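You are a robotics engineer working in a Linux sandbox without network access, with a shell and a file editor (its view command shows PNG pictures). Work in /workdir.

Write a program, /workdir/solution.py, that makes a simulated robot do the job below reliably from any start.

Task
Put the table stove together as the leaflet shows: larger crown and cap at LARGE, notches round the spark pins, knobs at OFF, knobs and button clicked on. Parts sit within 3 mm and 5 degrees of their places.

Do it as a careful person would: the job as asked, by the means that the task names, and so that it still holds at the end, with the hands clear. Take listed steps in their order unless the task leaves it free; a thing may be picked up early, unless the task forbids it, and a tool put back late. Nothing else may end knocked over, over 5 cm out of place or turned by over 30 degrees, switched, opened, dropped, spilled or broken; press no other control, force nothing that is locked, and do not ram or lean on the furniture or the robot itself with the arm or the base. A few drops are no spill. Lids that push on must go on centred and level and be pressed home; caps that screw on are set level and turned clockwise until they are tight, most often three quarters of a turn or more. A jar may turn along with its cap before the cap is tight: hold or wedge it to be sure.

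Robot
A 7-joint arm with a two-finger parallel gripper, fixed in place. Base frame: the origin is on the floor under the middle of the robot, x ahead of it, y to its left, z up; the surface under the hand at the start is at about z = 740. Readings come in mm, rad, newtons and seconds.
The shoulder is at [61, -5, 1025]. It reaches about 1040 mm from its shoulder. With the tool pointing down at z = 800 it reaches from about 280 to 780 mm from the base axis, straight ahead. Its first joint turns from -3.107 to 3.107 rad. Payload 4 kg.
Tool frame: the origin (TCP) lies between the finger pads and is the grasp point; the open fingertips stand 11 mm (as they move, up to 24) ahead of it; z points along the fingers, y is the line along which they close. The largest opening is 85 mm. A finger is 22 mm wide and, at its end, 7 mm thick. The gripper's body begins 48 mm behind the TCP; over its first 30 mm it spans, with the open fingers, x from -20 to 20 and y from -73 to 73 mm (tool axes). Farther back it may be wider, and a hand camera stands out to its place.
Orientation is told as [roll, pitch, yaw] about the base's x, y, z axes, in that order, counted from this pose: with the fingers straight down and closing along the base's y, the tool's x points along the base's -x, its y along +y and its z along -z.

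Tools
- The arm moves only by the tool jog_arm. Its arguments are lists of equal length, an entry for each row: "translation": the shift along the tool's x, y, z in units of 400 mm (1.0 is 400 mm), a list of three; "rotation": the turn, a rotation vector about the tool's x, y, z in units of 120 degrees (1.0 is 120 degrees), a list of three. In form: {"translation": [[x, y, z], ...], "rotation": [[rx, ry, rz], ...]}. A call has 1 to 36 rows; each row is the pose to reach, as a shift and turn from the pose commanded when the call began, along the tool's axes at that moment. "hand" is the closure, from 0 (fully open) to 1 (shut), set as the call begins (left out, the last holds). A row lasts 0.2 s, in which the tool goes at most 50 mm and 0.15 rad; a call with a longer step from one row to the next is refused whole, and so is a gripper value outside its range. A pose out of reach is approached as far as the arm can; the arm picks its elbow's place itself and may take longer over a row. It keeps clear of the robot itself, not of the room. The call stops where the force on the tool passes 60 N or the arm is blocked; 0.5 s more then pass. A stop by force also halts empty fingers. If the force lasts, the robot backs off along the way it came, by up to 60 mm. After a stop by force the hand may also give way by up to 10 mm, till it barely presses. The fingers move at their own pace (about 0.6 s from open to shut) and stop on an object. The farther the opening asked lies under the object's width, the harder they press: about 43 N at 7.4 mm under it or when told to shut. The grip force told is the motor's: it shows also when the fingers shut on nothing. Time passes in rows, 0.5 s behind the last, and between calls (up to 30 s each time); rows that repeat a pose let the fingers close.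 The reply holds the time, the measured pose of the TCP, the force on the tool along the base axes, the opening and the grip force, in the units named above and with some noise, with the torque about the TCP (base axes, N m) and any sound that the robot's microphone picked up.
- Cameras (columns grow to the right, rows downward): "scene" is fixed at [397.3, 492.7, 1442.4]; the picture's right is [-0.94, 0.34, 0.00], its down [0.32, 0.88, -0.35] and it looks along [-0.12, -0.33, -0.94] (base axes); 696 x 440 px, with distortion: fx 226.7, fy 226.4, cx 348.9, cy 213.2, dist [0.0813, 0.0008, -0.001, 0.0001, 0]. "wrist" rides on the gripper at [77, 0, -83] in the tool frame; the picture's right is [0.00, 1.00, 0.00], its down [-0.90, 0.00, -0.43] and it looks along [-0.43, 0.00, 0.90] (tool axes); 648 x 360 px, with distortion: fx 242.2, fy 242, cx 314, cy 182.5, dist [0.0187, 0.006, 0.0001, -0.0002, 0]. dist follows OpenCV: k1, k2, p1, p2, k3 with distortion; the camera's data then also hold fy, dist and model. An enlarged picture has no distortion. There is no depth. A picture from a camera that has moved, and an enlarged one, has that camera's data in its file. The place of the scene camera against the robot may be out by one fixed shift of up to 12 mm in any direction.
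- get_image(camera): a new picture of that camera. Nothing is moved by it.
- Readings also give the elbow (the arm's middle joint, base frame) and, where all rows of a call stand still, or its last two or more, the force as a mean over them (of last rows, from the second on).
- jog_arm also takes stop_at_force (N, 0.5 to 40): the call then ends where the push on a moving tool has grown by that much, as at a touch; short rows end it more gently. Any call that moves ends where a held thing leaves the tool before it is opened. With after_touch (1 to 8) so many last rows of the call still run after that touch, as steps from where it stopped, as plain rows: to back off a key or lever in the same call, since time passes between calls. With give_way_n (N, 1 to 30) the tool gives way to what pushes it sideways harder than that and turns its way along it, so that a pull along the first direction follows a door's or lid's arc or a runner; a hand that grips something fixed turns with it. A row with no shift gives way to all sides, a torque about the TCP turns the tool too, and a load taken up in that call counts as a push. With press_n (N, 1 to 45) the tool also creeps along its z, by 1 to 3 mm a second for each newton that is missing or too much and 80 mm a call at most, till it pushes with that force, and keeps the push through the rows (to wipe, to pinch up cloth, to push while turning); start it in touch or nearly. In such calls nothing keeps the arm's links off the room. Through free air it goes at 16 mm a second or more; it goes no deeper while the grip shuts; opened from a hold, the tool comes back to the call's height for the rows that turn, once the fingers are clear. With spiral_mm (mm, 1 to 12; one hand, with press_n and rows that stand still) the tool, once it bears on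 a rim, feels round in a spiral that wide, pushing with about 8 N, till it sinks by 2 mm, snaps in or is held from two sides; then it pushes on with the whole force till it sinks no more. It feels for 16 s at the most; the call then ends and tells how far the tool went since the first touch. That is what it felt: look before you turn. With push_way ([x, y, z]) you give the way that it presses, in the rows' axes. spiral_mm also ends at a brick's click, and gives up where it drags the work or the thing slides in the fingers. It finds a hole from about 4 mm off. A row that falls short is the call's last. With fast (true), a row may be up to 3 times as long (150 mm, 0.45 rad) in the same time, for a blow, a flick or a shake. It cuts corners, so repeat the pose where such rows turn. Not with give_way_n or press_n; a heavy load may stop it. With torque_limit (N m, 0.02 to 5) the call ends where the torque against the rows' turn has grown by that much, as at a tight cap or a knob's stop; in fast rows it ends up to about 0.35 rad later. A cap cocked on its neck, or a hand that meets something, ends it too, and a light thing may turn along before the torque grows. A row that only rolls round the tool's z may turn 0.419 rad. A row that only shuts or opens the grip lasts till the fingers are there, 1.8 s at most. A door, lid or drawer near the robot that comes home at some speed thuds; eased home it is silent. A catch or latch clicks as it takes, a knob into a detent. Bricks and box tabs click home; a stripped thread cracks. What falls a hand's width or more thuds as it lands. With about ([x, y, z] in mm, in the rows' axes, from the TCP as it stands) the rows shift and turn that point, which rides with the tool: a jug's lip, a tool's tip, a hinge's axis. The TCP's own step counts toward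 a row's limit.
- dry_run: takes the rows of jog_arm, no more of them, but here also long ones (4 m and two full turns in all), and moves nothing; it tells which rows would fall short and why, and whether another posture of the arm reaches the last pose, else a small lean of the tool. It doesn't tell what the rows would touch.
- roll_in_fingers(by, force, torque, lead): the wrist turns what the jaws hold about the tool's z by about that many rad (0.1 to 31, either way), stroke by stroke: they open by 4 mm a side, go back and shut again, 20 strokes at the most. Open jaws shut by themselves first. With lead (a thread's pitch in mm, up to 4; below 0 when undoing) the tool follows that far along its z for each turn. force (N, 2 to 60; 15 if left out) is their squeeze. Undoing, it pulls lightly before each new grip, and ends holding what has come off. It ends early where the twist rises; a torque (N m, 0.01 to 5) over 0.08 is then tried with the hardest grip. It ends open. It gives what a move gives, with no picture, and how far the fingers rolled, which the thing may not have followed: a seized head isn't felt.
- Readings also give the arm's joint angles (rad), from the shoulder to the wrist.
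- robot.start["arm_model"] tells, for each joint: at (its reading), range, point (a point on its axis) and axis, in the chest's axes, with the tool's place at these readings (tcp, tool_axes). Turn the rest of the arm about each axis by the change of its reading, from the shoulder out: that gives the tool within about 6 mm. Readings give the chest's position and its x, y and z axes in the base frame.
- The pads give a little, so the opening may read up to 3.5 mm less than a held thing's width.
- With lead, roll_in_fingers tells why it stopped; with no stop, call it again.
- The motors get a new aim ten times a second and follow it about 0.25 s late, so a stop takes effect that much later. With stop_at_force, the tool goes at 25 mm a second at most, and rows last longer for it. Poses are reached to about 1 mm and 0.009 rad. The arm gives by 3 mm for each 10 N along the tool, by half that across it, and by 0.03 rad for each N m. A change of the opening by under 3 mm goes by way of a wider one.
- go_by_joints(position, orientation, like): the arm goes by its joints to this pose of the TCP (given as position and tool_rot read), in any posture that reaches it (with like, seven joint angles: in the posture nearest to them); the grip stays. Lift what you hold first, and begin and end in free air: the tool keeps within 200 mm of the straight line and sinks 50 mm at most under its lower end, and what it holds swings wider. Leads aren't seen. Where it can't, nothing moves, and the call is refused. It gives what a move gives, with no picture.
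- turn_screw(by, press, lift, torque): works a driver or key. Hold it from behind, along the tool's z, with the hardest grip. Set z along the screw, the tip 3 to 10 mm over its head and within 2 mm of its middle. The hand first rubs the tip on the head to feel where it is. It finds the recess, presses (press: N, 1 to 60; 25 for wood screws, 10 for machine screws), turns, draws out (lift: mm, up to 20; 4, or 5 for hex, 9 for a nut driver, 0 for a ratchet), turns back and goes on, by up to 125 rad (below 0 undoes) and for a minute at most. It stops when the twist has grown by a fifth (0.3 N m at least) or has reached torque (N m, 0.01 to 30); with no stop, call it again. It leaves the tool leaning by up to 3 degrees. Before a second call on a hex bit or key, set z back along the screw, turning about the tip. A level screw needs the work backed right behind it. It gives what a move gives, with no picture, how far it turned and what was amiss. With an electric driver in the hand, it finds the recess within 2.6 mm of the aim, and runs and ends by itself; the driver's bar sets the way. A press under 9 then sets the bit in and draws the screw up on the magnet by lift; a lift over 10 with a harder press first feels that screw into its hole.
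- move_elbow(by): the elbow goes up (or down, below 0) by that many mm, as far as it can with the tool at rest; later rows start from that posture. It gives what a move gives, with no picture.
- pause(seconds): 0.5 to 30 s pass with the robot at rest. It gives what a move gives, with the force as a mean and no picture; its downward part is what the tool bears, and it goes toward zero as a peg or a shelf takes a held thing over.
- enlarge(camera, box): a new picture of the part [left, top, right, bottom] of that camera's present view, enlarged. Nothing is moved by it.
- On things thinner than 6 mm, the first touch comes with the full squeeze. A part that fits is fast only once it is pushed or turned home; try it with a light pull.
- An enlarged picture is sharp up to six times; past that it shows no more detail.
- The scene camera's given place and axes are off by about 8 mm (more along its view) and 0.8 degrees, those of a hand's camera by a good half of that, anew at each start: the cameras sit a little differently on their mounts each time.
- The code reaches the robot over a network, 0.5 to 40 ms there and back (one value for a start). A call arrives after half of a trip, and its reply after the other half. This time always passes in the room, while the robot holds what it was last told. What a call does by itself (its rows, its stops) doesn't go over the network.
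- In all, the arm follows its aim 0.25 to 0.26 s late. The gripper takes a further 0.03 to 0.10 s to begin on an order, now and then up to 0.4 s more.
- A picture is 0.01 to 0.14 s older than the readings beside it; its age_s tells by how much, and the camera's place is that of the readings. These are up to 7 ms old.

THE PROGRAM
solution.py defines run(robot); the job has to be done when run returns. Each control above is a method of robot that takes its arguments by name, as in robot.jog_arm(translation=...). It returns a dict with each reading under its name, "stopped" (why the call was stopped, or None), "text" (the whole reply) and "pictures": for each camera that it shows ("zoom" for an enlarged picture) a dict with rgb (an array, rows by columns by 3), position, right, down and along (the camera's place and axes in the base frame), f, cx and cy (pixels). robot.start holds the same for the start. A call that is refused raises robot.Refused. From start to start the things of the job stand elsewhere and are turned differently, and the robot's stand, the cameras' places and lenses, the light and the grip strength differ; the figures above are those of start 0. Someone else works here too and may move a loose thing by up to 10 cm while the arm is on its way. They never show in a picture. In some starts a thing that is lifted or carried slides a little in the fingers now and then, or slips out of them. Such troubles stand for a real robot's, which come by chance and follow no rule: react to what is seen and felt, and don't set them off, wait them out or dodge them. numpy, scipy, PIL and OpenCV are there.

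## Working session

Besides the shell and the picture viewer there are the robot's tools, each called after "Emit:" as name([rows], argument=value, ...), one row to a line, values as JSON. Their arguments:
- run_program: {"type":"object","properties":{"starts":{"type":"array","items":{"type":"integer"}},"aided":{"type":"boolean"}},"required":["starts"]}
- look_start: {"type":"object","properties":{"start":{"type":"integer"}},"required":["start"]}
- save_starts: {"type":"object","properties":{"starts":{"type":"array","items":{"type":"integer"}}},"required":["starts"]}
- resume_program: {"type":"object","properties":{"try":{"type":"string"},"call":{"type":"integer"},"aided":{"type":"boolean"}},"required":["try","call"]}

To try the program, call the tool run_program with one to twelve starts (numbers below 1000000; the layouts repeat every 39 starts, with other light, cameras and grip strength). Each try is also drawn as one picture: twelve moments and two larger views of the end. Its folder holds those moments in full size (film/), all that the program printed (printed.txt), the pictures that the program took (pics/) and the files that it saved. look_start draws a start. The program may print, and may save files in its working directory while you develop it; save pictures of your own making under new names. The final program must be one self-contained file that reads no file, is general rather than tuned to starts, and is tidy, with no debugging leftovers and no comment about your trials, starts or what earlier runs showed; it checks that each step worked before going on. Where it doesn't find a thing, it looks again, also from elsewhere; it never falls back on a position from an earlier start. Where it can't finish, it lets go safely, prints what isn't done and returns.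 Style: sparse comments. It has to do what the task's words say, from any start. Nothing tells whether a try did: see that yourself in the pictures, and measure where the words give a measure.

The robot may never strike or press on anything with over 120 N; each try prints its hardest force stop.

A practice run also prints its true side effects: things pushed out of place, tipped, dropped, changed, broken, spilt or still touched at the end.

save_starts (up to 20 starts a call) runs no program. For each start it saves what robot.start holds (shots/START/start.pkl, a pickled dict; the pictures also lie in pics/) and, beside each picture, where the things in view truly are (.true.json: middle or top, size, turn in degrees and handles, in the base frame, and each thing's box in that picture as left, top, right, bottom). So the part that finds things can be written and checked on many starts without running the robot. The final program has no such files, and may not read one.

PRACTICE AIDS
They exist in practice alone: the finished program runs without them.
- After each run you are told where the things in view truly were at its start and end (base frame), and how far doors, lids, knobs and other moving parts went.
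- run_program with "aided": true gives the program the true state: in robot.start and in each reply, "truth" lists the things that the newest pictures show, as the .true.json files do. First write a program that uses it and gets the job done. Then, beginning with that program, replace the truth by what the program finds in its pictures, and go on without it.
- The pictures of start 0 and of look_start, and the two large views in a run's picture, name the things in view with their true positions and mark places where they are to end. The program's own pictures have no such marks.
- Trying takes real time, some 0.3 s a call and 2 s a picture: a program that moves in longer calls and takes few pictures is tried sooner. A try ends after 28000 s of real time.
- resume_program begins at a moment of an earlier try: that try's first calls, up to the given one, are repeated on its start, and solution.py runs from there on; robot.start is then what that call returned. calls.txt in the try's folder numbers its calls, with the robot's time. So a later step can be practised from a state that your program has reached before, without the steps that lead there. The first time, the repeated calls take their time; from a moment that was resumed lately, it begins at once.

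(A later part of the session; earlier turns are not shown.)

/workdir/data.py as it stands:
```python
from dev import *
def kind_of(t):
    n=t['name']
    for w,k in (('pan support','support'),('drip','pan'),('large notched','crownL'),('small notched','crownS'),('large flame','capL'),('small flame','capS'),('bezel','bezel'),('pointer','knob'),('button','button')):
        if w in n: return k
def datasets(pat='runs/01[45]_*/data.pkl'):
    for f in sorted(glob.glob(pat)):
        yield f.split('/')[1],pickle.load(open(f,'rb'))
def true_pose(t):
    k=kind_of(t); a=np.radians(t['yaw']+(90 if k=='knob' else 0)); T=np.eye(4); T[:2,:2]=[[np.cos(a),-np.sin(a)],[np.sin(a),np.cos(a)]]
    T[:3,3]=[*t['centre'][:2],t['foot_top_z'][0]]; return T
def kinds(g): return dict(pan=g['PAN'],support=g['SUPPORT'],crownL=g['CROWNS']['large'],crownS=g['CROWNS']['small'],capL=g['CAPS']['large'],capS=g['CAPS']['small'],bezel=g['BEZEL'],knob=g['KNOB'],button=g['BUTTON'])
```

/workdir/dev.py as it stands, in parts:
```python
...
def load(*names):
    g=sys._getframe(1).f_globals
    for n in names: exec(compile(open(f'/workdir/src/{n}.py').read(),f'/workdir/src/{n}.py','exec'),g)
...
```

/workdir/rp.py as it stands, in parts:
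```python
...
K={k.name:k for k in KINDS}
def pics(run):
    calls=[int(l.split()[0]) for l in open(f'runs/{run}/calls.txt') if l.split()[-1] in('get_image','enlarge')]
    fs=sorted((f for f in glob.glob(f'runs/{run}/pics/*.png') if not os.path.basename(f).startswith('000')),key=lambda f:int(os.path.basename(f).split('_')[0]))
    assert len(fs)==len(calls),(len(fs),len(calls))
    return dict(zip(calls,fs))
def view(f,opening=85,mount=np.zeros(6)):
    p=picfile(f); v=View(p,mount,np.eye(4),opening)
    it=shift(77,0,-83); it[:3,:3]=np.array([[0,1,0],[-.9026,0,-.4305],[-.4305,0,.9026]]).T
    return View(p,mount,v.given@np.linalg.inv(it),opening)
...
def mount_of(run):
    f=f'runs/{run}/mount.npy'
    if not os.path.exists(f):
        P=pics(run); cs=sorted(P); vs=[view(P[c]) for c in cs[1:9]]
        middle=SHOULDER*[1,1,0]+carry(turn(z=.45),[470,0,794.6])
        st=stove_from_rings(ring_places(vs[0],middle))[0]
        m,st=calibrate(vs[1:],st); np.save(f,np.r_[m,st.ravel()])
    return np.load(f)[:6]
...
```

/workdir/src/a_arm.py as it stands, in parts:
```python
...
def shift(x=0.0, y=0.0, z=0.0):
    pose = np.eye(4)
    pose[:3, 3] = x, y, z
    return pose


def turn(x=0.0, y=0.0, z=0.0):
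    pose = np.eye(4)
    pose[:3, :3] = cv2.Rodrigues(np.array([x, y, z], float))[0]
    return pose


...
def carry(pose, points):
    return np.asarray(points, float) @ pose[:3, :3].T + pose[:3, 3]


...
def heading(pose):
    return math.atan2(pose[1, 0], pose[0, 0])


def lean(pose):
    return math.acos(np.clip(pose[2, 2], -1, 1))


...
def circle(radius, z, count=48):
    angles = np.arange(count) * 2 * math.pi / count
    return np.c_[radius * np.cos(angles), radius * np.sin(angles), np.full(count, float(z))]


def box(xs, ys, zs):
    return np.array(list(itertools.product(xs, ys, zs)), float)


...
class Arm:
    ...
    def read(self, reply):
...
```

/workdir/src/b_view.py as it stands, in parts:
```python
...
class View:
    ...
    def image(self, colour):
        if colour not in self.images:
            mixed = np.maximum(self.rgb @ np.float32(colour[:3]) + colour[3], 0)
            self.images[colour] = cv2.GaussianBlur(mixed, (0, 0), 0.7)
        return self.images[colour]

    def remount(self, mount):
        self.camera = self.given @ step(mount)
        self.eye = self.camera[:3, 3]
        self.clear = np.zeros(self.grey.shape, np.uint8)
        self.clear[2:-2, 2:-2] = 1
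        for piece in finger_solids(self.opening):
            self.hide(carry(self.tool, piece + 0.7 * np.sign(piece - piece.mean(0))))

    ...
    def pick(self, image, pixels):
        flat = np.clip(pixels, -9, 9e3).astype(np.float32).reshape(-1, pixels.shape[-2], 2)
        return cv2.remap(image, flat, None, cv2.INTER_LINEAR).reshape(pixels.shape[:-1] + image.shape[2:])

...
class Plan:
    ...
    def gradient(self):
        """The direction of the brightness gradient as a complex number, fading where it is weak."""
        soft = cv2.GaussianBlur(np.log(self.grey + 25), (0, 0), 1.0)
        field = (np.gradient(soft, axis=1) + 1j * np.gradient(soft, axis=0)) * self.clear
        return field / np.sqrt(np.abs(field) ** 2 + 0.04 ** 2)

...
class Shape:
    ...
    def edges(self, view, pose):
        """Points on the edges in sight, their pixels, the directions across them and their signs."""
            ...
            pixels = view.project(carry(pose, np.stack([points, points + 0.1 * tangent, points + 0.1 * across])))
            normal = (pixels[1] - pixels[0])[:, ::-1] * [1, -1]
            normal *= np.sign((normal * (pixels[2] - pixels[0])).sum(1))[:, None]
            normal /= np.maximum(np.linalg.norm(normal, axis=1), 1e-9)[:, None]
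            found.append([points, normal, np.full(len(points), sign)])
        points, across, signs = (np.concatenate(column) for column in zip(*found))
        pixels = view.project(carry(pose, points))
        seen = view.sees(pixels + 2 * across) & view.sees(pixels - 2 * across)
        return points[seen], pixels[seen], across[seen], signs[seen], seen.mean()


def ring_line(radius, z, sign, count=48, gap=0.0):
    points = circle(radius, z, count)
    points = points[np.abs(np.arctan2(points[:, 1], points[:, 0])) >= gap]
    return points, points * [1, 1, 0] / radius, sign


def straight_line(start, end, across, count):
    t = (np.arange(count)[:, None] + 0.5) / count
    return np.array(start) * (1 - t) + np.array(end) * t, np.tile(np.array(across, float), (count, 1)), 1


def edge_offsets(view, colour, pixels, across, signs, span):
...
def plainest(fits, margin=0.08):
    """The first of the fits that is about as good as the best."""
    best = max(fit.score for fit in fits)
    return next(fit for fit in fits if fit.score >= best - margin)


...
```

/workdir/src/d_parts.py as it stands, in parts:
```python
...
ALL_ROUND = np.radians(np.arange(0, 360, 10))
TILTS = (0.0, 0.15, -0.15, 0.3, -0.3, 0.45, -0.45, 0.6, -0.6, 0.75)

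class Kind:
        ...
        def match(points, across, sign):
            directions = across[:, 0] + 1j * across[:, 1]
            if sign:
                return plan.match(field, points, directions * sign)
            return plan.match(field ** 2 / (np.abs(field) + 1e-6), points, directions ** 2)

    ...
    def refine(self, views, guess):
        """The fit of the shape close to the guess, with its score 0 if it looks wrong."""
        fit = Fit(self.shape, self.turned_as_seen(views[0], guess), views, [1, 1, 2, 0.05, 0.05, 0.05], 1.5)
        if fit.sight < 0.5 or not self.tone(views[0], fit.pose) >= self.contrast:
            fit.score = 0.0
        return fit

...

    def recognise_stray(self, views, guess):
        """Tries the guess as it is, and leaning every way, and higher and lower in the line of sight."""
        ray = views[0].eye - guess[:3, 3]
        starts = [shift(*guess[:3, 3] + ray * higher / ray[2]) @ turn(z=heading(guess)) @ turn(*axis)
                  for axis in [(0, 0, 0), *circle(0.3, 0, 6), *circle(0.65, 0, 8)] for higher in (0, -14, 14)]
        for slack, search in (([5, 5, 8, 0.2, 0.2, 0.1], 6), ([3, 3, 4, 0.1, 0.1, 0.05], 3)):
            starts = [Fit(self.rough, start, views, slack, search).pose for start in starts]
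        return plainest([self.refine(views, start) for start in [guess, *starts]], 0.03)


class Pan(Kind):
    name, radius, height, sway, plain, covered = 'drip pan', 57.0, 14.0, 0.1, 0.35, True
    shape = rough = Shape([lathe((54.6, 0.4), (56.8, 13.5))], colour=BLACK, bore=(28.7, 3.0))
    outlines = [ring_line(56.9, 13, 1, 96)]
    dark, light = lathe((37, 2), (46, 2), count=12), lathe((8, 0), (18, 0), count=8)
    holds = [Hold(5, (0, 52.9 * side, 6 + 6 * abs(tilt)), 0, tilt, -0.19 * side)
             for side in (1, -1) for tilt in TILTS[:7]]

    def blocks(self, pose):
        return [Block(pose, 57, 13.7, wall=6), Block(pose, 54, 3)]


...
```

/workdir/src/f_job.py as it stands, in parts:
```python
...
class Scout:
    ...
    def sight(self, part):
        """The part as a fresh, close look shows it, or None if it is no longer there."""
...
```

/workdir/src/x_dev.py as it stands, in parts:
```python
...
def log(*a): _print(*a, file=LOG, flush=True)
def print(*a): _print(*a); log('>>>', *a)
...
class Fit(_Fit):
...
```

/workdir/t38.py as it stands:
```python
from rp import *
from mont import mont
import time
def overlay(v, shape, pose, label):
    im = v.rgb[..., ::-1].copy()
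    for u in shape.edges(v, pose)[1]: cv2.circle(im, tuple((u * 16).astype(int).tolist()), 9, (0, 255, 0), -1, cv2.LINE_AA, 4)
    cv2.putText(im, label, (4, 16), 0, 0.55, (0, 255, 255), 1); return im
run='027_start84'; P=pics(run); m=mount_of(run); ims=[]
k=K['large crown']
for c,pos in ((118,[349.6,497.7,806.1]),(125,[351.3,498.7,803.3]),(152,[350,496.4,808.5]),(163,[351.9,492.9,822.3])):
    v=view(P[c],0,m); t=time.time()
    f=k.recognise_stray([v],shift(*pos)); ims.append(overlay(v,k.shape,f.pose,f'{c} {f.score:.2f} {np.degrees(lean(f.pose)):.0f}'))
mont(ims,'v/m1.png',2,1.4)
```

```bash
cd /workdir; python3 - <<'E'
p='src/b_view.py'; s=open(p).read()
s=s.replace('''def ring_line(radius''','''def ring_line(radius''')
s=s.replace('''        return points[seen], pixels[seen], across[seen], signs[seen], seen.mean()
''','''        return points[seen], pixels[seen], across[seen], signs[seen], seen.mean()

    def aligned(self, view, pose, within):
        """The pose, shifted across the line of sight to where the edges best meet those of the view."""
        _, pixels, across, signs, _ = self.edges(view, pose)
        if not len(signs):
            return pose
        scale, ticks = view.scale(pose[:3, 3]), np.arange(-within, within + 1, 1.5)
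        shifts = box(ticks, ticks, (0,))
        field = view.pick(view.gradient(self.colour, round(scale, 0)), pixels + scale * shifts[:, None, :2])
        along = (field * across).sum(2)
        scores = np.where(signs == 0, np.abs(along), along * signs).mean(1)
        return shift(*view.camera[:3, :3] @ shifts[scores.argmax()]) @ pose
''')
s=s.replace('''    def remount(self, mount):''','''    def gradient(self, colour, scale):
        """The direction of the brightness gradient over about a millimetre, fading where it is weak."""
        if (colour, scale) not in self.images:
            soft = cv2.GaussianBlur(np.log(self.image(colour) + 25), (0, 0), max(scale, 1))
            field = np.dstack(np.gradient(soft)[::-1]) * max(scale, 1)
            self.images[colour, scale] = field / np.sqrt((field ** 2).sum(2, keepdims=True) + 0.025 ** 2)
        return self.images[colour, scale]

    def remount(self, mount):''')
open(p,'w').write(s)
p='src/d_parts.py'; s=open(p).read()
old=s[s.index("        ray = views[0].eye - guess[:3, 3]"):s.index("        for slack, search in (([5, 5, 8")]
new='''        middle = carry(guess, [0, 0, self.height / 2])
        ray = views[0].eye - middle
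        starts = [shift(*middle + ray * higher / ray[2]) @ turn(z=heading(guess)) @ turn(*axis) @ shift(z=-self.height / 2)
                  for axis in [(0, 0, 0), *circle(0.3, 0, 6), *circle(0.65, 0, 8)] for higher in (0, -14, 14)]
        starts = [self.rough.aligned(views[0], start, 15) for start in starts]
'''
s=s.replace(old,new)
open(p,'w').write(s)
E
python3 t38.py; grep -c stray1 runs/02*/log.txt | grep -v ":0"
```

```text
runs/023_start12/log.txt:16
runs/023_start13/log.txt:22
runs/023_start16/log.txt:3
runs/024_start39/log.txt:54
runs/024_start44/log.txt:38
runs/024_start46/log.txt:5
runs/024_start49/log.txt:5
runs/024_start50/log.txt:84
runs/024_start53/log.txt:50
runs/024_start58/log.txt:18
runs/024_start59/log.txt:2
runs/027_start80/log.txt:43
runs/027_start82/log.txt:55
runs/027_start84/log.txt:65
runs/027_start85/log.txt:80
runs/027_start86/log.txt:30
```

View /workdir/v/m1.png

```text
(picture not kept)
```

```bash
cd /workdir; cat > t39.py <<'E'
from rp import *
import pickle
S=[]
for d in sorted(glob.glob('runs/02[1-7]*')):
    run=os.path.basename(d)
    if not os.path.exists(d+'/log.txt') or 'stray1' not in open(d+'/log.txt').read(): continue
    try: P=pics(run); m=mount_of(run)
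    except Exception as e: print(run,'skip',e); continue
    op=85
    for l in open(d+'/log.txt'):
        g=re.match(r'\s+\d+ (jog|go_) .*\] (\d+\.\d+) (\S+)',l)
        if g: op=float(g[2])
        g=re.match(r'(\d+) stray1 (.*) score (\S+) .*\] \[(.*)\] lean (\S+) TRUE d=\[(.*)\] yaw (\S+) tilt (\S+)',l)
        if g and int(g[1]) in P:
            pos=np.array(g[4].split(),float); dd=np.array(g[6].split(),float)
            S.append(dict(run=run,c=int(g[1]),f=P[int(g[1])],kind=g[2],score=float(g[3]),pos=pos,d=dd,tilt=float(g[8]),m=m,op=op,lean=float(g[5])))
pickle.dump(S,open('v/strays.pkl','wb'))
print(len(S))
for s in S:
    if np.linalg.norm(s['d'][:2])<30: print(s['run'],s['c'],s['kind'],s['score'],s['d'],s['tilt'],s['lean'],s['op'])
E
python3 t39.py | cut -c1-120 | head -120
```

```text
570
023_start12 95 drip pan 0.84 [ 1.4  0.7 -2.3] 0.0 0.4 0.0
023_start12 182 small cap 0.76 [ 0.7 -0.1 -0.4] 0.0 0.8 0.2
023_start12 337 spark button 0.93 [-0.2 -0.6 -3.1] 0.0 0.7 0.2
023_start12 385 knob 0.68 [ 1.1  1.  -0.4] 0.0 0.2 24.8
023_start12 386 knob 0.39 [-2.7 -4.1  3.5] 0.0 25.3 24.8
023_start12 414 knob 0.73 [ 0.9  0.8 -0.6] 0.0 0.1 20.1
023_start12 415 knob 0.38 [  4.1 -15.8  17.5] 0.0 23.9 20.1
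023_start12 416 knob 0.33 [17.   2.9 -4.6] 0.0 5.3 20.1
023_start12 452 knob 0.7 [ 1.1  1.  -0.4] 0.0 0.1 19.9
023_start12 455 knob 0.39 [  2.8 -13.7  15.4] 0.0 24.0 19.9
023_start13 219 pan support 0.96 [ 0.5 -0.2 -0.7] 15.0 14.6 0.0
023_start13 268 knob bezel 0.86 [ 1.  -0.6  4.4] 0.0 2.9 0.0
023_start13 358 knob 0.72 [ 0.4 -0.4 -1.6] 0.0 0.1 19.8
023_start13 359 knob 0.59 [  6.7 -15.2  15.8] 0.0 19.7 19.8
023_start13 397 knob 0.71 [ 0.6 -0.7 -1.5] 0.0 0.1 19.9
023_start13 398 knob 0.59 [  7.2 -15.7  15.6] 0.0 20.8 19.9
023_start13 437 knob 0.66 [ 0.4 -0.7 -1.2] 0.0 0.1 20.1
023_start13 438 knob 0.6 [  6.9 -15.7  15.4] 0.0 20.6 20.1
023_start13 440 knob 0.49 [-0.  -8.6  8.2] 0.0 29.8 20.1
023_start13 492 spark button 0.91 [-1.1 -1.2 -2.8] 0.0 0.7 0.0
023_start13 540 large cap 0.26 [ 0.4  0.2 -0.7] 0.0 1.3 29.6
024_start39 341 large cap 0.21 [ 0.3 -0.3 -0.9] 0.0 0.8 30.5
024_start39 394 large cap 0.2 [ 0.4 -0.6 -1.1] 0.0 1.1 30.5
024_start39 408 large cap 0.6 [ -6.3  -0.4 -39. ] 0.0 1.3 30.5
024_start39 440 large cap 0.15 [ 0.2 -0.3 -0.6] 0.0 0.8 30.5
024_start39 533 large cap 0.15 [ 0.1 -0.4 -0.2] 0.0 0.8 30.5
024_start39 546 large cap 0.45 [ -2.4  -3.  -41.3] 0.0 8.5 30.5
024_start39 563 large cap 0.13 [ 0.4 -0.6 -0.1] 0.0 1.0 30.5
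024_start39 612 large cap 0.12 [ 0.1 -0.5 -0.1] 0.0 0.8 30.5
024_start44 305 large cap 0.23 [ 0.9 -0.1 -0.5] 0.0 1.2 30.2
024_start44 338 large cap 0.43 [ 1.1 -0.3 -0.5] 0.0 1.2 30.2
024_start44 368 large cap 0.58 [ -4.3   0.5 -42. ] 0.0 4.8 30.2
024_start44 393 large cap 0.22 [ 0.8 -0.1 -0.4] 0.0 1.7 30.2
024_start44 421 large cap 0.2 [ 1.1 -0.1 -0.6] 0.0 1.8 30.2
024_start44 443 large cap 0.19 [ 1.1 -0.5 -0.2] 0.0 1.4 30.2
024_start44 499 large cap 0.15 [ 1.1 -0.2 -0.4] 0.0 1.5 30.2
024_start46 246 knob 0.74 [ 0.4  0.7 -1.2] 0.0 2.2 20.9
024_start49 211 knob bezel 0.83 [0.1 0.3 4.1] 0.0 0.2 52.7
024_start49 321 knob 0.79 [0.2 0.1 0.6] 0.0 0.5 29.5
024_start50 143 large cap 0.88 [-0.7  0.7 -1.3] 0.0 1.6 0.0
024_start50 345 small cap 0.43 [ 0.2  1.1 -0.9] 0.0 0.7 30.3
024_start50 494 small cap 0.66 [ 0.1  1.  -0.7] 0.0 0.5 30.3
024_start50 512 small cap 0.24 [ 0.3  1.3 -2.1] 0.0 2.0 30.3
024_start50 652 small cap 0.35 [ 0.2  0.9 -1.3] 0.0 1.3 30.3
024_start50 680 small cap 0.42 [ 0.5  0.8 -1.1] 0.0 0.6 30.3
024_start53 303 large cap 0.15 [ 0.1 -0.4 -1.2] 0.0 0.4 31.1
024_start53 353 large cap 0.17 [ 0.5 -0.4 -2.4] 0.0 2.4 31.1
024_start53 390 large cap 0.18 [ 0.6 -0.  -1.5] 0.0 12.5 31.1
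024_start53 435 large cap 0.22 [ 0.4 -0.3 -0.4] 0.0 1.1 31.1
024_start53 458 large cap 0.23 [ 0.1 -0.6 -0.4] 0.0 0.7 31.1
024_start53 486 large cap 0.57 [ 2.9 -1.1 -2.3] 0.0 1.9 31.1
024_start53 489 large cap 0.18 [ -0.   25.1 -41.2] 0.0 15.3 31.1
024_start53 513 large cap 0.17 [ 0.4 -0.9 -0.6] 0.0 0.9 31.1
024_start58 319 small cap 0.51 [-1.  -0.1 -0.8] 0.0 0.5 29.7
024_start58 322 small cap 0.45 [  2.4 -27.6  33.4] 0.0 0.3 29.7
024_start58 422 small cap 0.59 [-0.8 -0.  -0.7] 0.0 1.5 29.7
024_start58 424 small cap 0.45 [  2.5 -28.1  34.3] 0.0 0.1 29.7
024_start59 343 knob 0.69 [ 1.2 -0.5 -0.8] 0.0 0.1 30.5
027_start80 93 large crown 0.94 [ 0.5 -0.8 -0.4] 0.0 0.3 0.4
027_start80 129 small crown 0.0 [ 1.9 -0.9  5.4] 44.0 25.8 0.0
027_start80 137 small crown 0.18 [-5.   5.2 15.2] 44.0 28.6 0.0
027_start80 139 small crown 0.2 [  2.9 -23.9  13.6] 0.0 16.7 0.0
027_start80 169 small crown 0.72 [ 4.4  0.1 37.9] 0.0 0.3 0.0
027_start80 183 small crown 0.21 [-4.7  3.3  9.9] 44.0 30.4 0.0
027_start80 185 small crown 0.16 [ 0.7 -7.6 -6.9] 0.0 27.7 0.0
027_start80 196 small crown 0.92 [ 0.5 -0.3 -0.6] 44.0 43.9 0.0
027_start80 256 small cap 0.66 [ 0.3 -0.  -2.6] 6.0 10.1 0.3
027_start80 259 small cap 0.52 [  4.  -28.1  33.4] 0.0 0.3 0.3
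027_start80 365 knob bezel 0.93 [ 1.5 -0.9  4.3] 0.0 0.9 0.2
027_start82 59 drip pan 0.9 [ 1.4 -0.1  0.6] 0.0 0.5 0.0
027_start82 122 large crown 0.22 [ -9.1 -13.5  18.8] 0.0 15.3 0.0
027_start82 139 large crown 0.0 [ 0.4  0.6 -8. ] 180.0 0.1 0.0
027_start82 184 large crown 0.2 [-0.5  1.  -8.3] 0.0 6.1 0.0
027_start82 190 large crown 0.0 [-3.4 -4.3  3.4] 180.0 3.4 0.0
027_start82 197 large crown 0.21 [  1.1   3.6 -19.1] 0.0 22.6 0.0
027_start82 212 large crown 0.0 [ 0.4  0.1 -8.4] 180.0 0.0 0.0
027_start82 218 large crown 0.0 [-0.9 -2.1 -2.2] 180.0 2.2 0.0
027_start84 116 large crown 0.17 [ -1.3 -20.4 -11.6] 42.0 24.1 0.1
027_start84 118 large crown 0.25 [-0.4  0.9 -2.2] 42.0 13.8 0.1
027_start84 123 large crown 0.09 [ -9.9 -25.   19.5] 42.0 13.9 0.1
027_start84 125 large crown 0.22 [ 0.3  0.9 -4.8] 42.0 7.1 0.1
027_start84 130 large crown 0.21 [  6.1 -10.8   6.7] 0.0 23.0 0.1
027_start84 150 large crown 0.12 [  1.2 -27.4  -4.7] 42.0 20.9 0.1
027_start84 152 large crown 0.22 [-0.3  0.1  0.1] 42.0 16.4 0.1
027_start84 157 large crown 0.16 [ -1.5 -29.1 -27.7] 42.0 12.0 0.1
027_start84 162 large crown 0.17 [  0.3 -21.7   3.9] 42.0 27.3 0.1
027_start84 163 large crown 0.25 [-0.5 -3.  13.7] 42.0 19.8 0.1
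027_start84 196 large crown 0.2 [ -4.1 -21.6 -34.2] 42.0 15.2 0.1
027_start84 197 large crown 0.24 [-0.4  0.4  2.8] 42.0 24.8 0.1
027_start84 207 large crown 0.12 [ -4.3 -23.7  -6.6] 42.0 1.2 0.1
027_start84 209 large crown 0.23 [ 0.2  1.1 -2.9] 42.0 20.4 0.1
027_start84 213 large crown 0.28 [  1.9   4.2 -14.8] 0.0 13.1 0.1
027_start84 227 large crown 0.23 [ -4.5 -28.1 -16.4] 42.0 9.8 0.1
027_start84 243 large crown 0.19 [ -1.4 -20.4  -7.8] 42.0 26.5 0.1
027_start84 245 large crown 0.25 [ 0.3  0.9 -4.7] 42.0 10.6 0.1
027_start84 248 large crown 0.23 [ -2.7 -28.4 -11.7] 42.0 14.5 0.1
027_start85 314 knob 0.39 [0.9 1.4 0.9] 90.0 48.6 0.1
027_start85 315 knob 0.65 [  5.6 -17.   16.1] 0.0 9.6 0.1
027_start85 327 knob 0.67 [  6.6 -15.8  15.9] 0.0 9.5 0.1
027_start85 355 knob 0.23 [ 2.3 -5.5  7.7] 90.0 29.5 0.1
027_start85 371 knob 0.54 [ 10.8 -17.5  18.8] 0.0 19.7 0.1
027_start85 385 knob 0.25 [ -7.8   2.2 -12.1] 90.0 18.6 0.1
027_start85 401 knob 0.49 [-0.7 -1.1  3.4] 90.0 22.9 0.1
027_start85 404 knob 0.44 [-1.3 -2.6  5.9] 90.0 23.0 0.1
027_start85 429 knob 0.53 [  8.4 -14.   10. ] 0.0 18.3 0.1
027_start85 430 knob 0.17 [  4.5 -14.2  27.9] 90.0 31.3 0.1
027_start85 461 knob 0.26 [  5.4  -3.9 -14.8] 90.0 9.6 0.1
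027_start85 462 knob 0.31 [-17.   -2.   37.9] 90.0 26.4 0.1
027_start85 463 knob 0.23 [-9.3  3.6 35.5] 90.0 16.2 0.1
027_start85 476 knob 0.2 [-5.9 -8.5 -5. ] 90.0 48.8 0.1
027_start86 130 large cap 0.75 [-0.2 -1.2 -0.2] 0.0 1.0 0.0
027_start86 236 knob bezel 0.18 [-10.2  23.5 -17.9] 8.0 9.5 0.1
027_start86 237 knob bezel 0.84 [ 1.5 -1.2  2.9] 8.0 7.9 0.1
027_start86 272 knob bezel 0.18 [-18.2  18.2  -3.6] 7.0 40.8 53.0
027_start86 273 knob bezel 0.76 [ 1.4 -1.4  3.5] 7.0 6.3 53.0
027_start86 403 spark button 0.87 [-5.7 -2.  -7.3] 180.0 1.0 0.1
```

```bash
cd /workdir; cat > t40.py <<'E'
from rp import *
import pickle,time,sys
S=[s for s in pickle.load(open('v/strays.pkl','rb')) if np.linalg.norm(s['d'][:2])<8 and s['tilt']<60 and abs(s['d'][2])<20]
S=[s for s in S if s['tilt']>3 and s['c']!=213 or (s['score']>0.6)]
def variant(self,views,guess,stages,leans=((0.3,6),(0.65,8)),highs=(0,-14,14),within=15):
    middle = carry(guess, [0, 0, self.height / 2]); ray = views[0].eye - middle
    axes=[(0,0,0)]+[a for r,n in leans for a in circle(r,0,n)]
    starts = [shift(*middle + ray * higher / ray[2]) @ turn(z=heading(guess)) @ turn(*axis) @ shift(z=-self.height / 2) for axis in axes for higher in highs]
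    starts = [self.rough.aligned(views[0], start, within) for start in starts]
    for slack, search in stages:
        starts = [Fit(self.rough, start, views, slack, search).pose for start in starts]
    fits=[self.refine(views, start) for start in [guess, *starts]]
    return plainest(fits, 0.03),fits
A=([5,5,8,.2,.2,.1],6);B=([3,3,4,.1,.1,.05],3);C=([3,3,8,.15,.15,.1],3);D=([2,2,4,.1,.1,.05],2);E=([2,2,8,.15,.15,.1],2)
V=dict(AB=dict(stages=(A,B)),CD=dict(stages=(C,D)),EE=dict(stages=(E,E)),CD2=dict(stages=(C,D),leans=((0.35,6),(0.72,10))),EE2=dict(stages=(E,E),leans=((0.35,6),(0.72,10))))
print(list(V))
for s in S:
    k=K[s['kind']]; v=view(s['f'],s['op'],s['m']); out=[]
    for n,kw in V.items():
        f,fits=variant(k,[v],shift(*s['pos']),**kw)
        out.append(f"{f.score:.2f}/{np.degrees(lean(f.pose)):3.0f}/{sum(g.score>f.score-0.1 for g in fits):2d}")
    print(s['run'][-2:],s['c'],s['kind'][-8:],s['score'],s['tilt'],' | '.join(out),flush=True)
E
time python3 t40.py
```

```text
['AB', 'CD', 'EE', 'CD2', 'EE2']
12 95 drip pan 0.84 0.0 0.84/  0/35 | 0.87/  1/16 | 0.84/  0/15 | 0.87/  1/14 | 0.84/  0/11
12 182 mall cap 0.76 0.0 0.76/  1/35 | 0.76/  1/13 | 0.76/  1/13 | 0.76/  1/20 | 0.76/  1/20
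12 337 k button 0.93 0.0 0.97/ 30/14 | 0.93/  0/25 | 0.99/ 29/25 | 0.93/  0/23 | 0.95/ 29/26
12 385 knob 0.68 0.0 0.68/  1/16 | 0.68/  1/ 9 | 0.68/  1/ 8 | 0.68/  1/ 8 | 0.68/  1/ 7
12 414 knob 0.73 0.0 0.73/  0/ 8 | 0.73/  0/ 6 | 0.73/  0/ 5 | 0.73/  0/ 5 | 0.73/  0/ 6
12 452 knob 0.7 0.0 0.71/  0/17 | 0.71/  0/ 8 | 0.71/  0/ 7 | 0.71/  0/ 7 | 0.71/  0/ 6
13 219  support 0.96 15.0 0.96/ 15/ 3 | 0.22/  6/21 | 0.22/ 13/21 | 0.22/  6/19 | 0.25/ 20/13
13 268 ob bezel 0.86 0.0 0.90/  6/41 | 0.90/  6/42 | 0.90/  6/41 | 0.90/  6/43 | 0.90/  6/40
13 358 knob 0.72 0.0 0.72/  0/ 3 | 0.72/  0/ 4 | 0.72/  0/ 6 | 0.72/  0/ 3 | 0.72/  0/ 5
13 397 knob 0.71 0.0 0.70/  0/ 1 | 0.70/  0/ 4 | 0.70/  0/ 6 | 0.70/  0/ 4 | 0.70/  0/ 7
13 437 knob 0.66 0.0 0.67/  0/ 2 | 0.67/  0/ 6 | 0.67/  0/ 4 | 0.67/  0/ 3 | 0.67/  0/ 4
13 492 k button 0.91 0.0 0.92/  2/20 | 0.93/  1/21 | 0.91/  1/24 | 0.93/  1/19 | 0.96/ 30/18
46 246 knob 0.74 0.0 0.74/  2/ 3 | 0.74/  2/ 2 | 0.74/  2/ 4 | 0.74/  2/ 3 | 0.74/  2/ 2
49 211 ob bezel 0.83 0.0 0.83/  0/29 | 0.89/  3/28 | 0.92/  4/28 | 0.89/  2/26 | 0.84/  1/25
49 321 knob 0.79 0.0 0.78/  1/ 1 | 0.78/  1/ 1 | 0.78/  1/ 2 | 0.78/  1/ 1 | 0.78/  1/ 2
50 143 arge cap 0.88 0.0 0.88/  1/29 | 0.88/  1/29 | 0.88/  1/22 | 0.88/  1/26 | 0.88/  1/22
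50 494 mall cap 0.66 0.0 0.68/  1/31 | 0.68/  1/28 | 0.68/  1/17 | 0.68/  1/29 | 0.68/  1/18
59 343 knob 0.69 0.0 0.72/  1/10 | 0.72/  1/ 5 | 0.72/  1/ 2 | 0.72/  1/ 5 | 0.72/  1/ 2
80 93 ge crown 0.94 0.0 0.94/  0/24 | 0.94/  0/20 | 0.94/  0/16 | 0.94/  0/17 | 0.94/  0/13
80 129 ll crown 0.0 44.0 0.23/ 46/ 1 | 0.22/ 44/ 3 | 0.25/ 38/ 2 | 0.93/ 44/ 1 | 0.93/ 44/ 1
80 137 ll crown 0.18 44.0 0.40/ 39/ 1 | 0.90/ 44/ 1 | 0.80/ 44/ 1 | 0.90/ 44/ 2 | 0.90/ 44/ 2
80 183 ll crown 0.21 44.0 0.42/ 39/ 1 | 0.36/ 38/ 1 | 0.41/ 39/ 1 | 0.90/ 44/ 2 | 0.91/ 44/ 2
80 196 ll crown 0.92 44.0 0.29/ 30/13 | 0.92/ 44/ 1 | 0.92/ 44/ 1 | 0.92/ 44/ 1 | 0.92/ 44/ 2
80 256 mall cap 0.66 6.0 0.64/  8/28 | 0.64/  8/ 8 | 0.64/  8/ 7 | 0.64/  8/13 | 0.64/  8/11
80 365 ob bezel 0.93 0.0 0.92/  1/29 | 0.92/  1/27 | 0.92/  1/24 | 0.92/  1/23 | 0.92/  0/19
82 59 drip pan 0.9 0.0 0.90/  0/27 | 0.90/  0/10 | 0.90/  0/13 | 0.90/  0/10 | 0.90/  0/10
84 118 ge crown 0.25 42.0 0.92/ 42/ 1 | 0.92/ 42/ 2 | 0.92/ 42/ 2 | 0.92/ 42/ 3 | 0.92/ 42/ 3
84 125 ge crown 0.22 42.0 0.28/ 35/13 | 0.94/ 42/ 1 | 0.94/ 42/ 1 | 0.94/ 42/ 3 | 0.94/ 42/ 2
84 152 ge crown 0.22 42.0 0.26/ 17/18 | 0.94/ 42/ 2 | 0.94/ 42/ 2 | 0.94/ 42/ 2 | 0.94/ 42/ 2
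84 163 ge crown 0.25 42.0 0.28/ 34/12 | 0.24/ 39/ 7 | 0.25/ 38/ 6 | 0.29/ 41/11 | 0.93/ 42/ 1
84 197 ge crown 0.24 42.0 0.27/ 37/13 | 0.94/ 42/ 1 | 0.94/ 42/ 2 | 0.94/ 42/ 2 | 0.87/ 42/ 2
84 209 ge crown 0.23 42.0 0.28/ 44/17 | 0.95/ 42/ 1 | 0.94/ 42/ 1 | 0.95/ 42/ 4 | 0.94/ 42/ 3
84 245 ge crown 0.25 42.0 0.29/ 35/11 | 0.94/ 42/ 3 | 0.94/ 42/ 2 | 0.94/ 42/ 3 | 0.94/ 42/ 2
86 130 arge cap 0.75 0.0 0.75/  1/ 3 | 0.75/  1/ 1 | 0.75/  1/ 1 | 0.75/  1/ 1 | 0.75/  1/ 1
86 237 ob bezel 0.84 8.0 0.84/  8/26 | 0.84/  8/20 | 0.84/  8/17 | 0.84/  8/18 | 0.84/  8/18
86 273 ob bezel 0.76 7.0 0.81/  8/31 | 0.81/  9/22 | 0.80/  9/17 | 0.80/  9/18 | 0.79/  9/14
real	3m28.873s
user	3m29.220s
sys	0m0.404s
```

```bash
cd /workdir; python3 - <<'E'
p='src/d_parts.py'; s=open(p).read()
a=s.index('    def recognise_stray'); b=s.index('class Pan(Kind)')
s=s[:a]+'''    def recognise_stray(self, views, guess):
        """Tries the guess as it is, and leaning every way, and higher and lower in the line of sight."""
        middle = carry(guess, [0, 0, self.height / 2])
        ray = views[0].eye - middle
        fits = [self.refine(views, guess)]
        for axis, higher in itertools.product(LEANS, (0, -14, 14)):
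            pose = shift(*middle + ray * higher / ray[2]) @ turn(z=heading(guess)) @ turn(*axis)
            pose = self.rough.aligned(views[0], pose @ shift(z=-self.height / 2), 15)
            for search in np.clip(self.radius / np.array([14, 28]), 2, 6):
                pose = Fit(self.rough, pose, views, [search, search, 8, 0.15, 0.15, 0.1], search).pose
            fits.append(self.refine(views, pose))
        return plainest(fits, 0.03)


'''+s[b:]
s=s.replace('''TILTS = (0.0, 0.15''','''LEANS = [(0, 0, 0), *circle(0.33, 0, 6), *circle(0.72, 0, 10)]
TILTS = (0.0, 0.15''')
open(p,'w').write(s)
E
cat > t41.py <<'E'
from rp import *
import pickle,time,sys
A=pickle.load(open('v/strays.pkl','rb'))
S=[s for s in A if np.linalg.norm(s['d'][:2])<8 and s['tilt']<60 and abs(s['d'][2])<20]
S=[s for s in S if s['tilt']>3 and s['c']!=213 or (s['score']>0.6)]
for s in S:
    k=K[s['kind']]; v=view(s['f'],s['op'],s['m'])
    f=k.recognise_stray([v],shift(*s['pos']))
    if abs(f.score-s['score'])>0.05 or abs(np.degrees(lean(f.pose))-s['tilt'])>5: print(s['run'][-2:],s['c'],s['kind'][-8:],s['score'],s['tilt'],f"{f.score:.2f}/{np.degrees(lean(f.pose)):3.0f}",flush=True)
print('false places')
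import random; random.seed(0)
F=[s for s in A if np.linalg.norm(s['d'][:2])>45]; random.shuffle(F)
for s in F[:120]:
    k=K[s['kind']]; v=view(s['f'],s['op'],s['m'])
    f=k.recognise_stray([v],shift(*s['pos']))
    if f.score>k.plain: print(s['run'][-2:],s['c'],s['kind'][-8:],s['score'],f"{f.score:.2f}/{np.degrees(lean(f.pose)):3.0f}",flush=True)
E
time python3 t41.py
```

```text
12 337 k button 0.93 0.0 0.99/ 29
13 268 ob bezel 0.86 0.0 0.90/  6
80 129 ll crown 0.0 44.0 0.93/ 44
80 137 ll crown 0.18 44.0 0.90/ 44
80 183 ll crown 0.21 44.0 0.91/ 44
84 118 ge crown 0.25 42.0 0.92/ 42
84 125 ge crown 0.22 42.0 0.94/ 42
84 152 ge crown 0.22 42.0 0.94/ 42
84 163 ge crown 0.25 42.0 0.93/ 42
84 197 ge crown 0.24 42.0 0.87/ 42
84 209 ge crown 0.23 42.0 0.95/ 42
84 245 ge crown 0.25 42.0 0.94/ 42
false places
39 345 arge cap 0.36 0.42/ 48
39 364 arge cap 0.24 0.49/ 47
53 422 arge cap 0.28 0.32/ 24
44 339 arge cap 0.22 0.26/ 53
53 533 arge cap 0.35 0.39/ 25
39 370 arge cap 0.48 0.48/  2
50 735 mall cap 0.47 0.45/ 22
50 142 arge cap 0.0 0.36/ 41
53 437 arge cap 0.29 0.29/ 26
39 544 arge cap 0.3 0.40/ 35
53 306 arge cap 0.3 0.31/ 22
50 472 mall cap 0.24 0.32/ 11
53 419 arge cap 0.23 0.27/ 49
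53 515 arge cap 0.26 0.28/ 41
44 466 arge cap 0.33 0.34/  1
39 409 arge cap 0.37 0.30/ 26
86 131 arge cap 0.3 0.35/ 25
44 324 arge cap 0.21 0.33/ 48
50 615 mall cap 0.32 0.35/ 10
39 568 arge cap 0.3 0.36/ 21
44 334 arge cap 0.22 0.35/ 36
53 534 arge cap 0.29 0.26/ 24
50 540 mall cap 0.29 0.26/ 33
50 656 mall cap 0.27 0.36/ 23
12 184 mall cap 0.21 0.40/ 42
85 482 knob 0.3 0.53/ 37
39 316 arge cap 0.28 0.28/ 22
44 335 arge cap 0.19 0.45/ 57
44 444 arge cap 0.25 0.31/ 39
50 366 mall cap 0.29 0.45/ 57
50 368 mall cap 0.17 0.34/ 52
86 132 arge cap 0.3 0.32/ 31
50 733 mall cap 0.27 0.31/ 22
39 363 arge cap 0.17 0.28/ 46
50 442 mall cap 0.44 0.57/ 20
50 441 mall cap 0.4 0.51/ 15
58 391 mall cap 0.3 0.32/ 21
44 455 arge cap 0.31 0.37/ 53
53 393 arge cap 0.31 0.28/ 19
53 460 arge cap 0.25 0.42/ 25
50 584 mall cap 0.39 0.55/ 45
real	3m34.701s
user	3m34.688s
sys	0m0.884s
```

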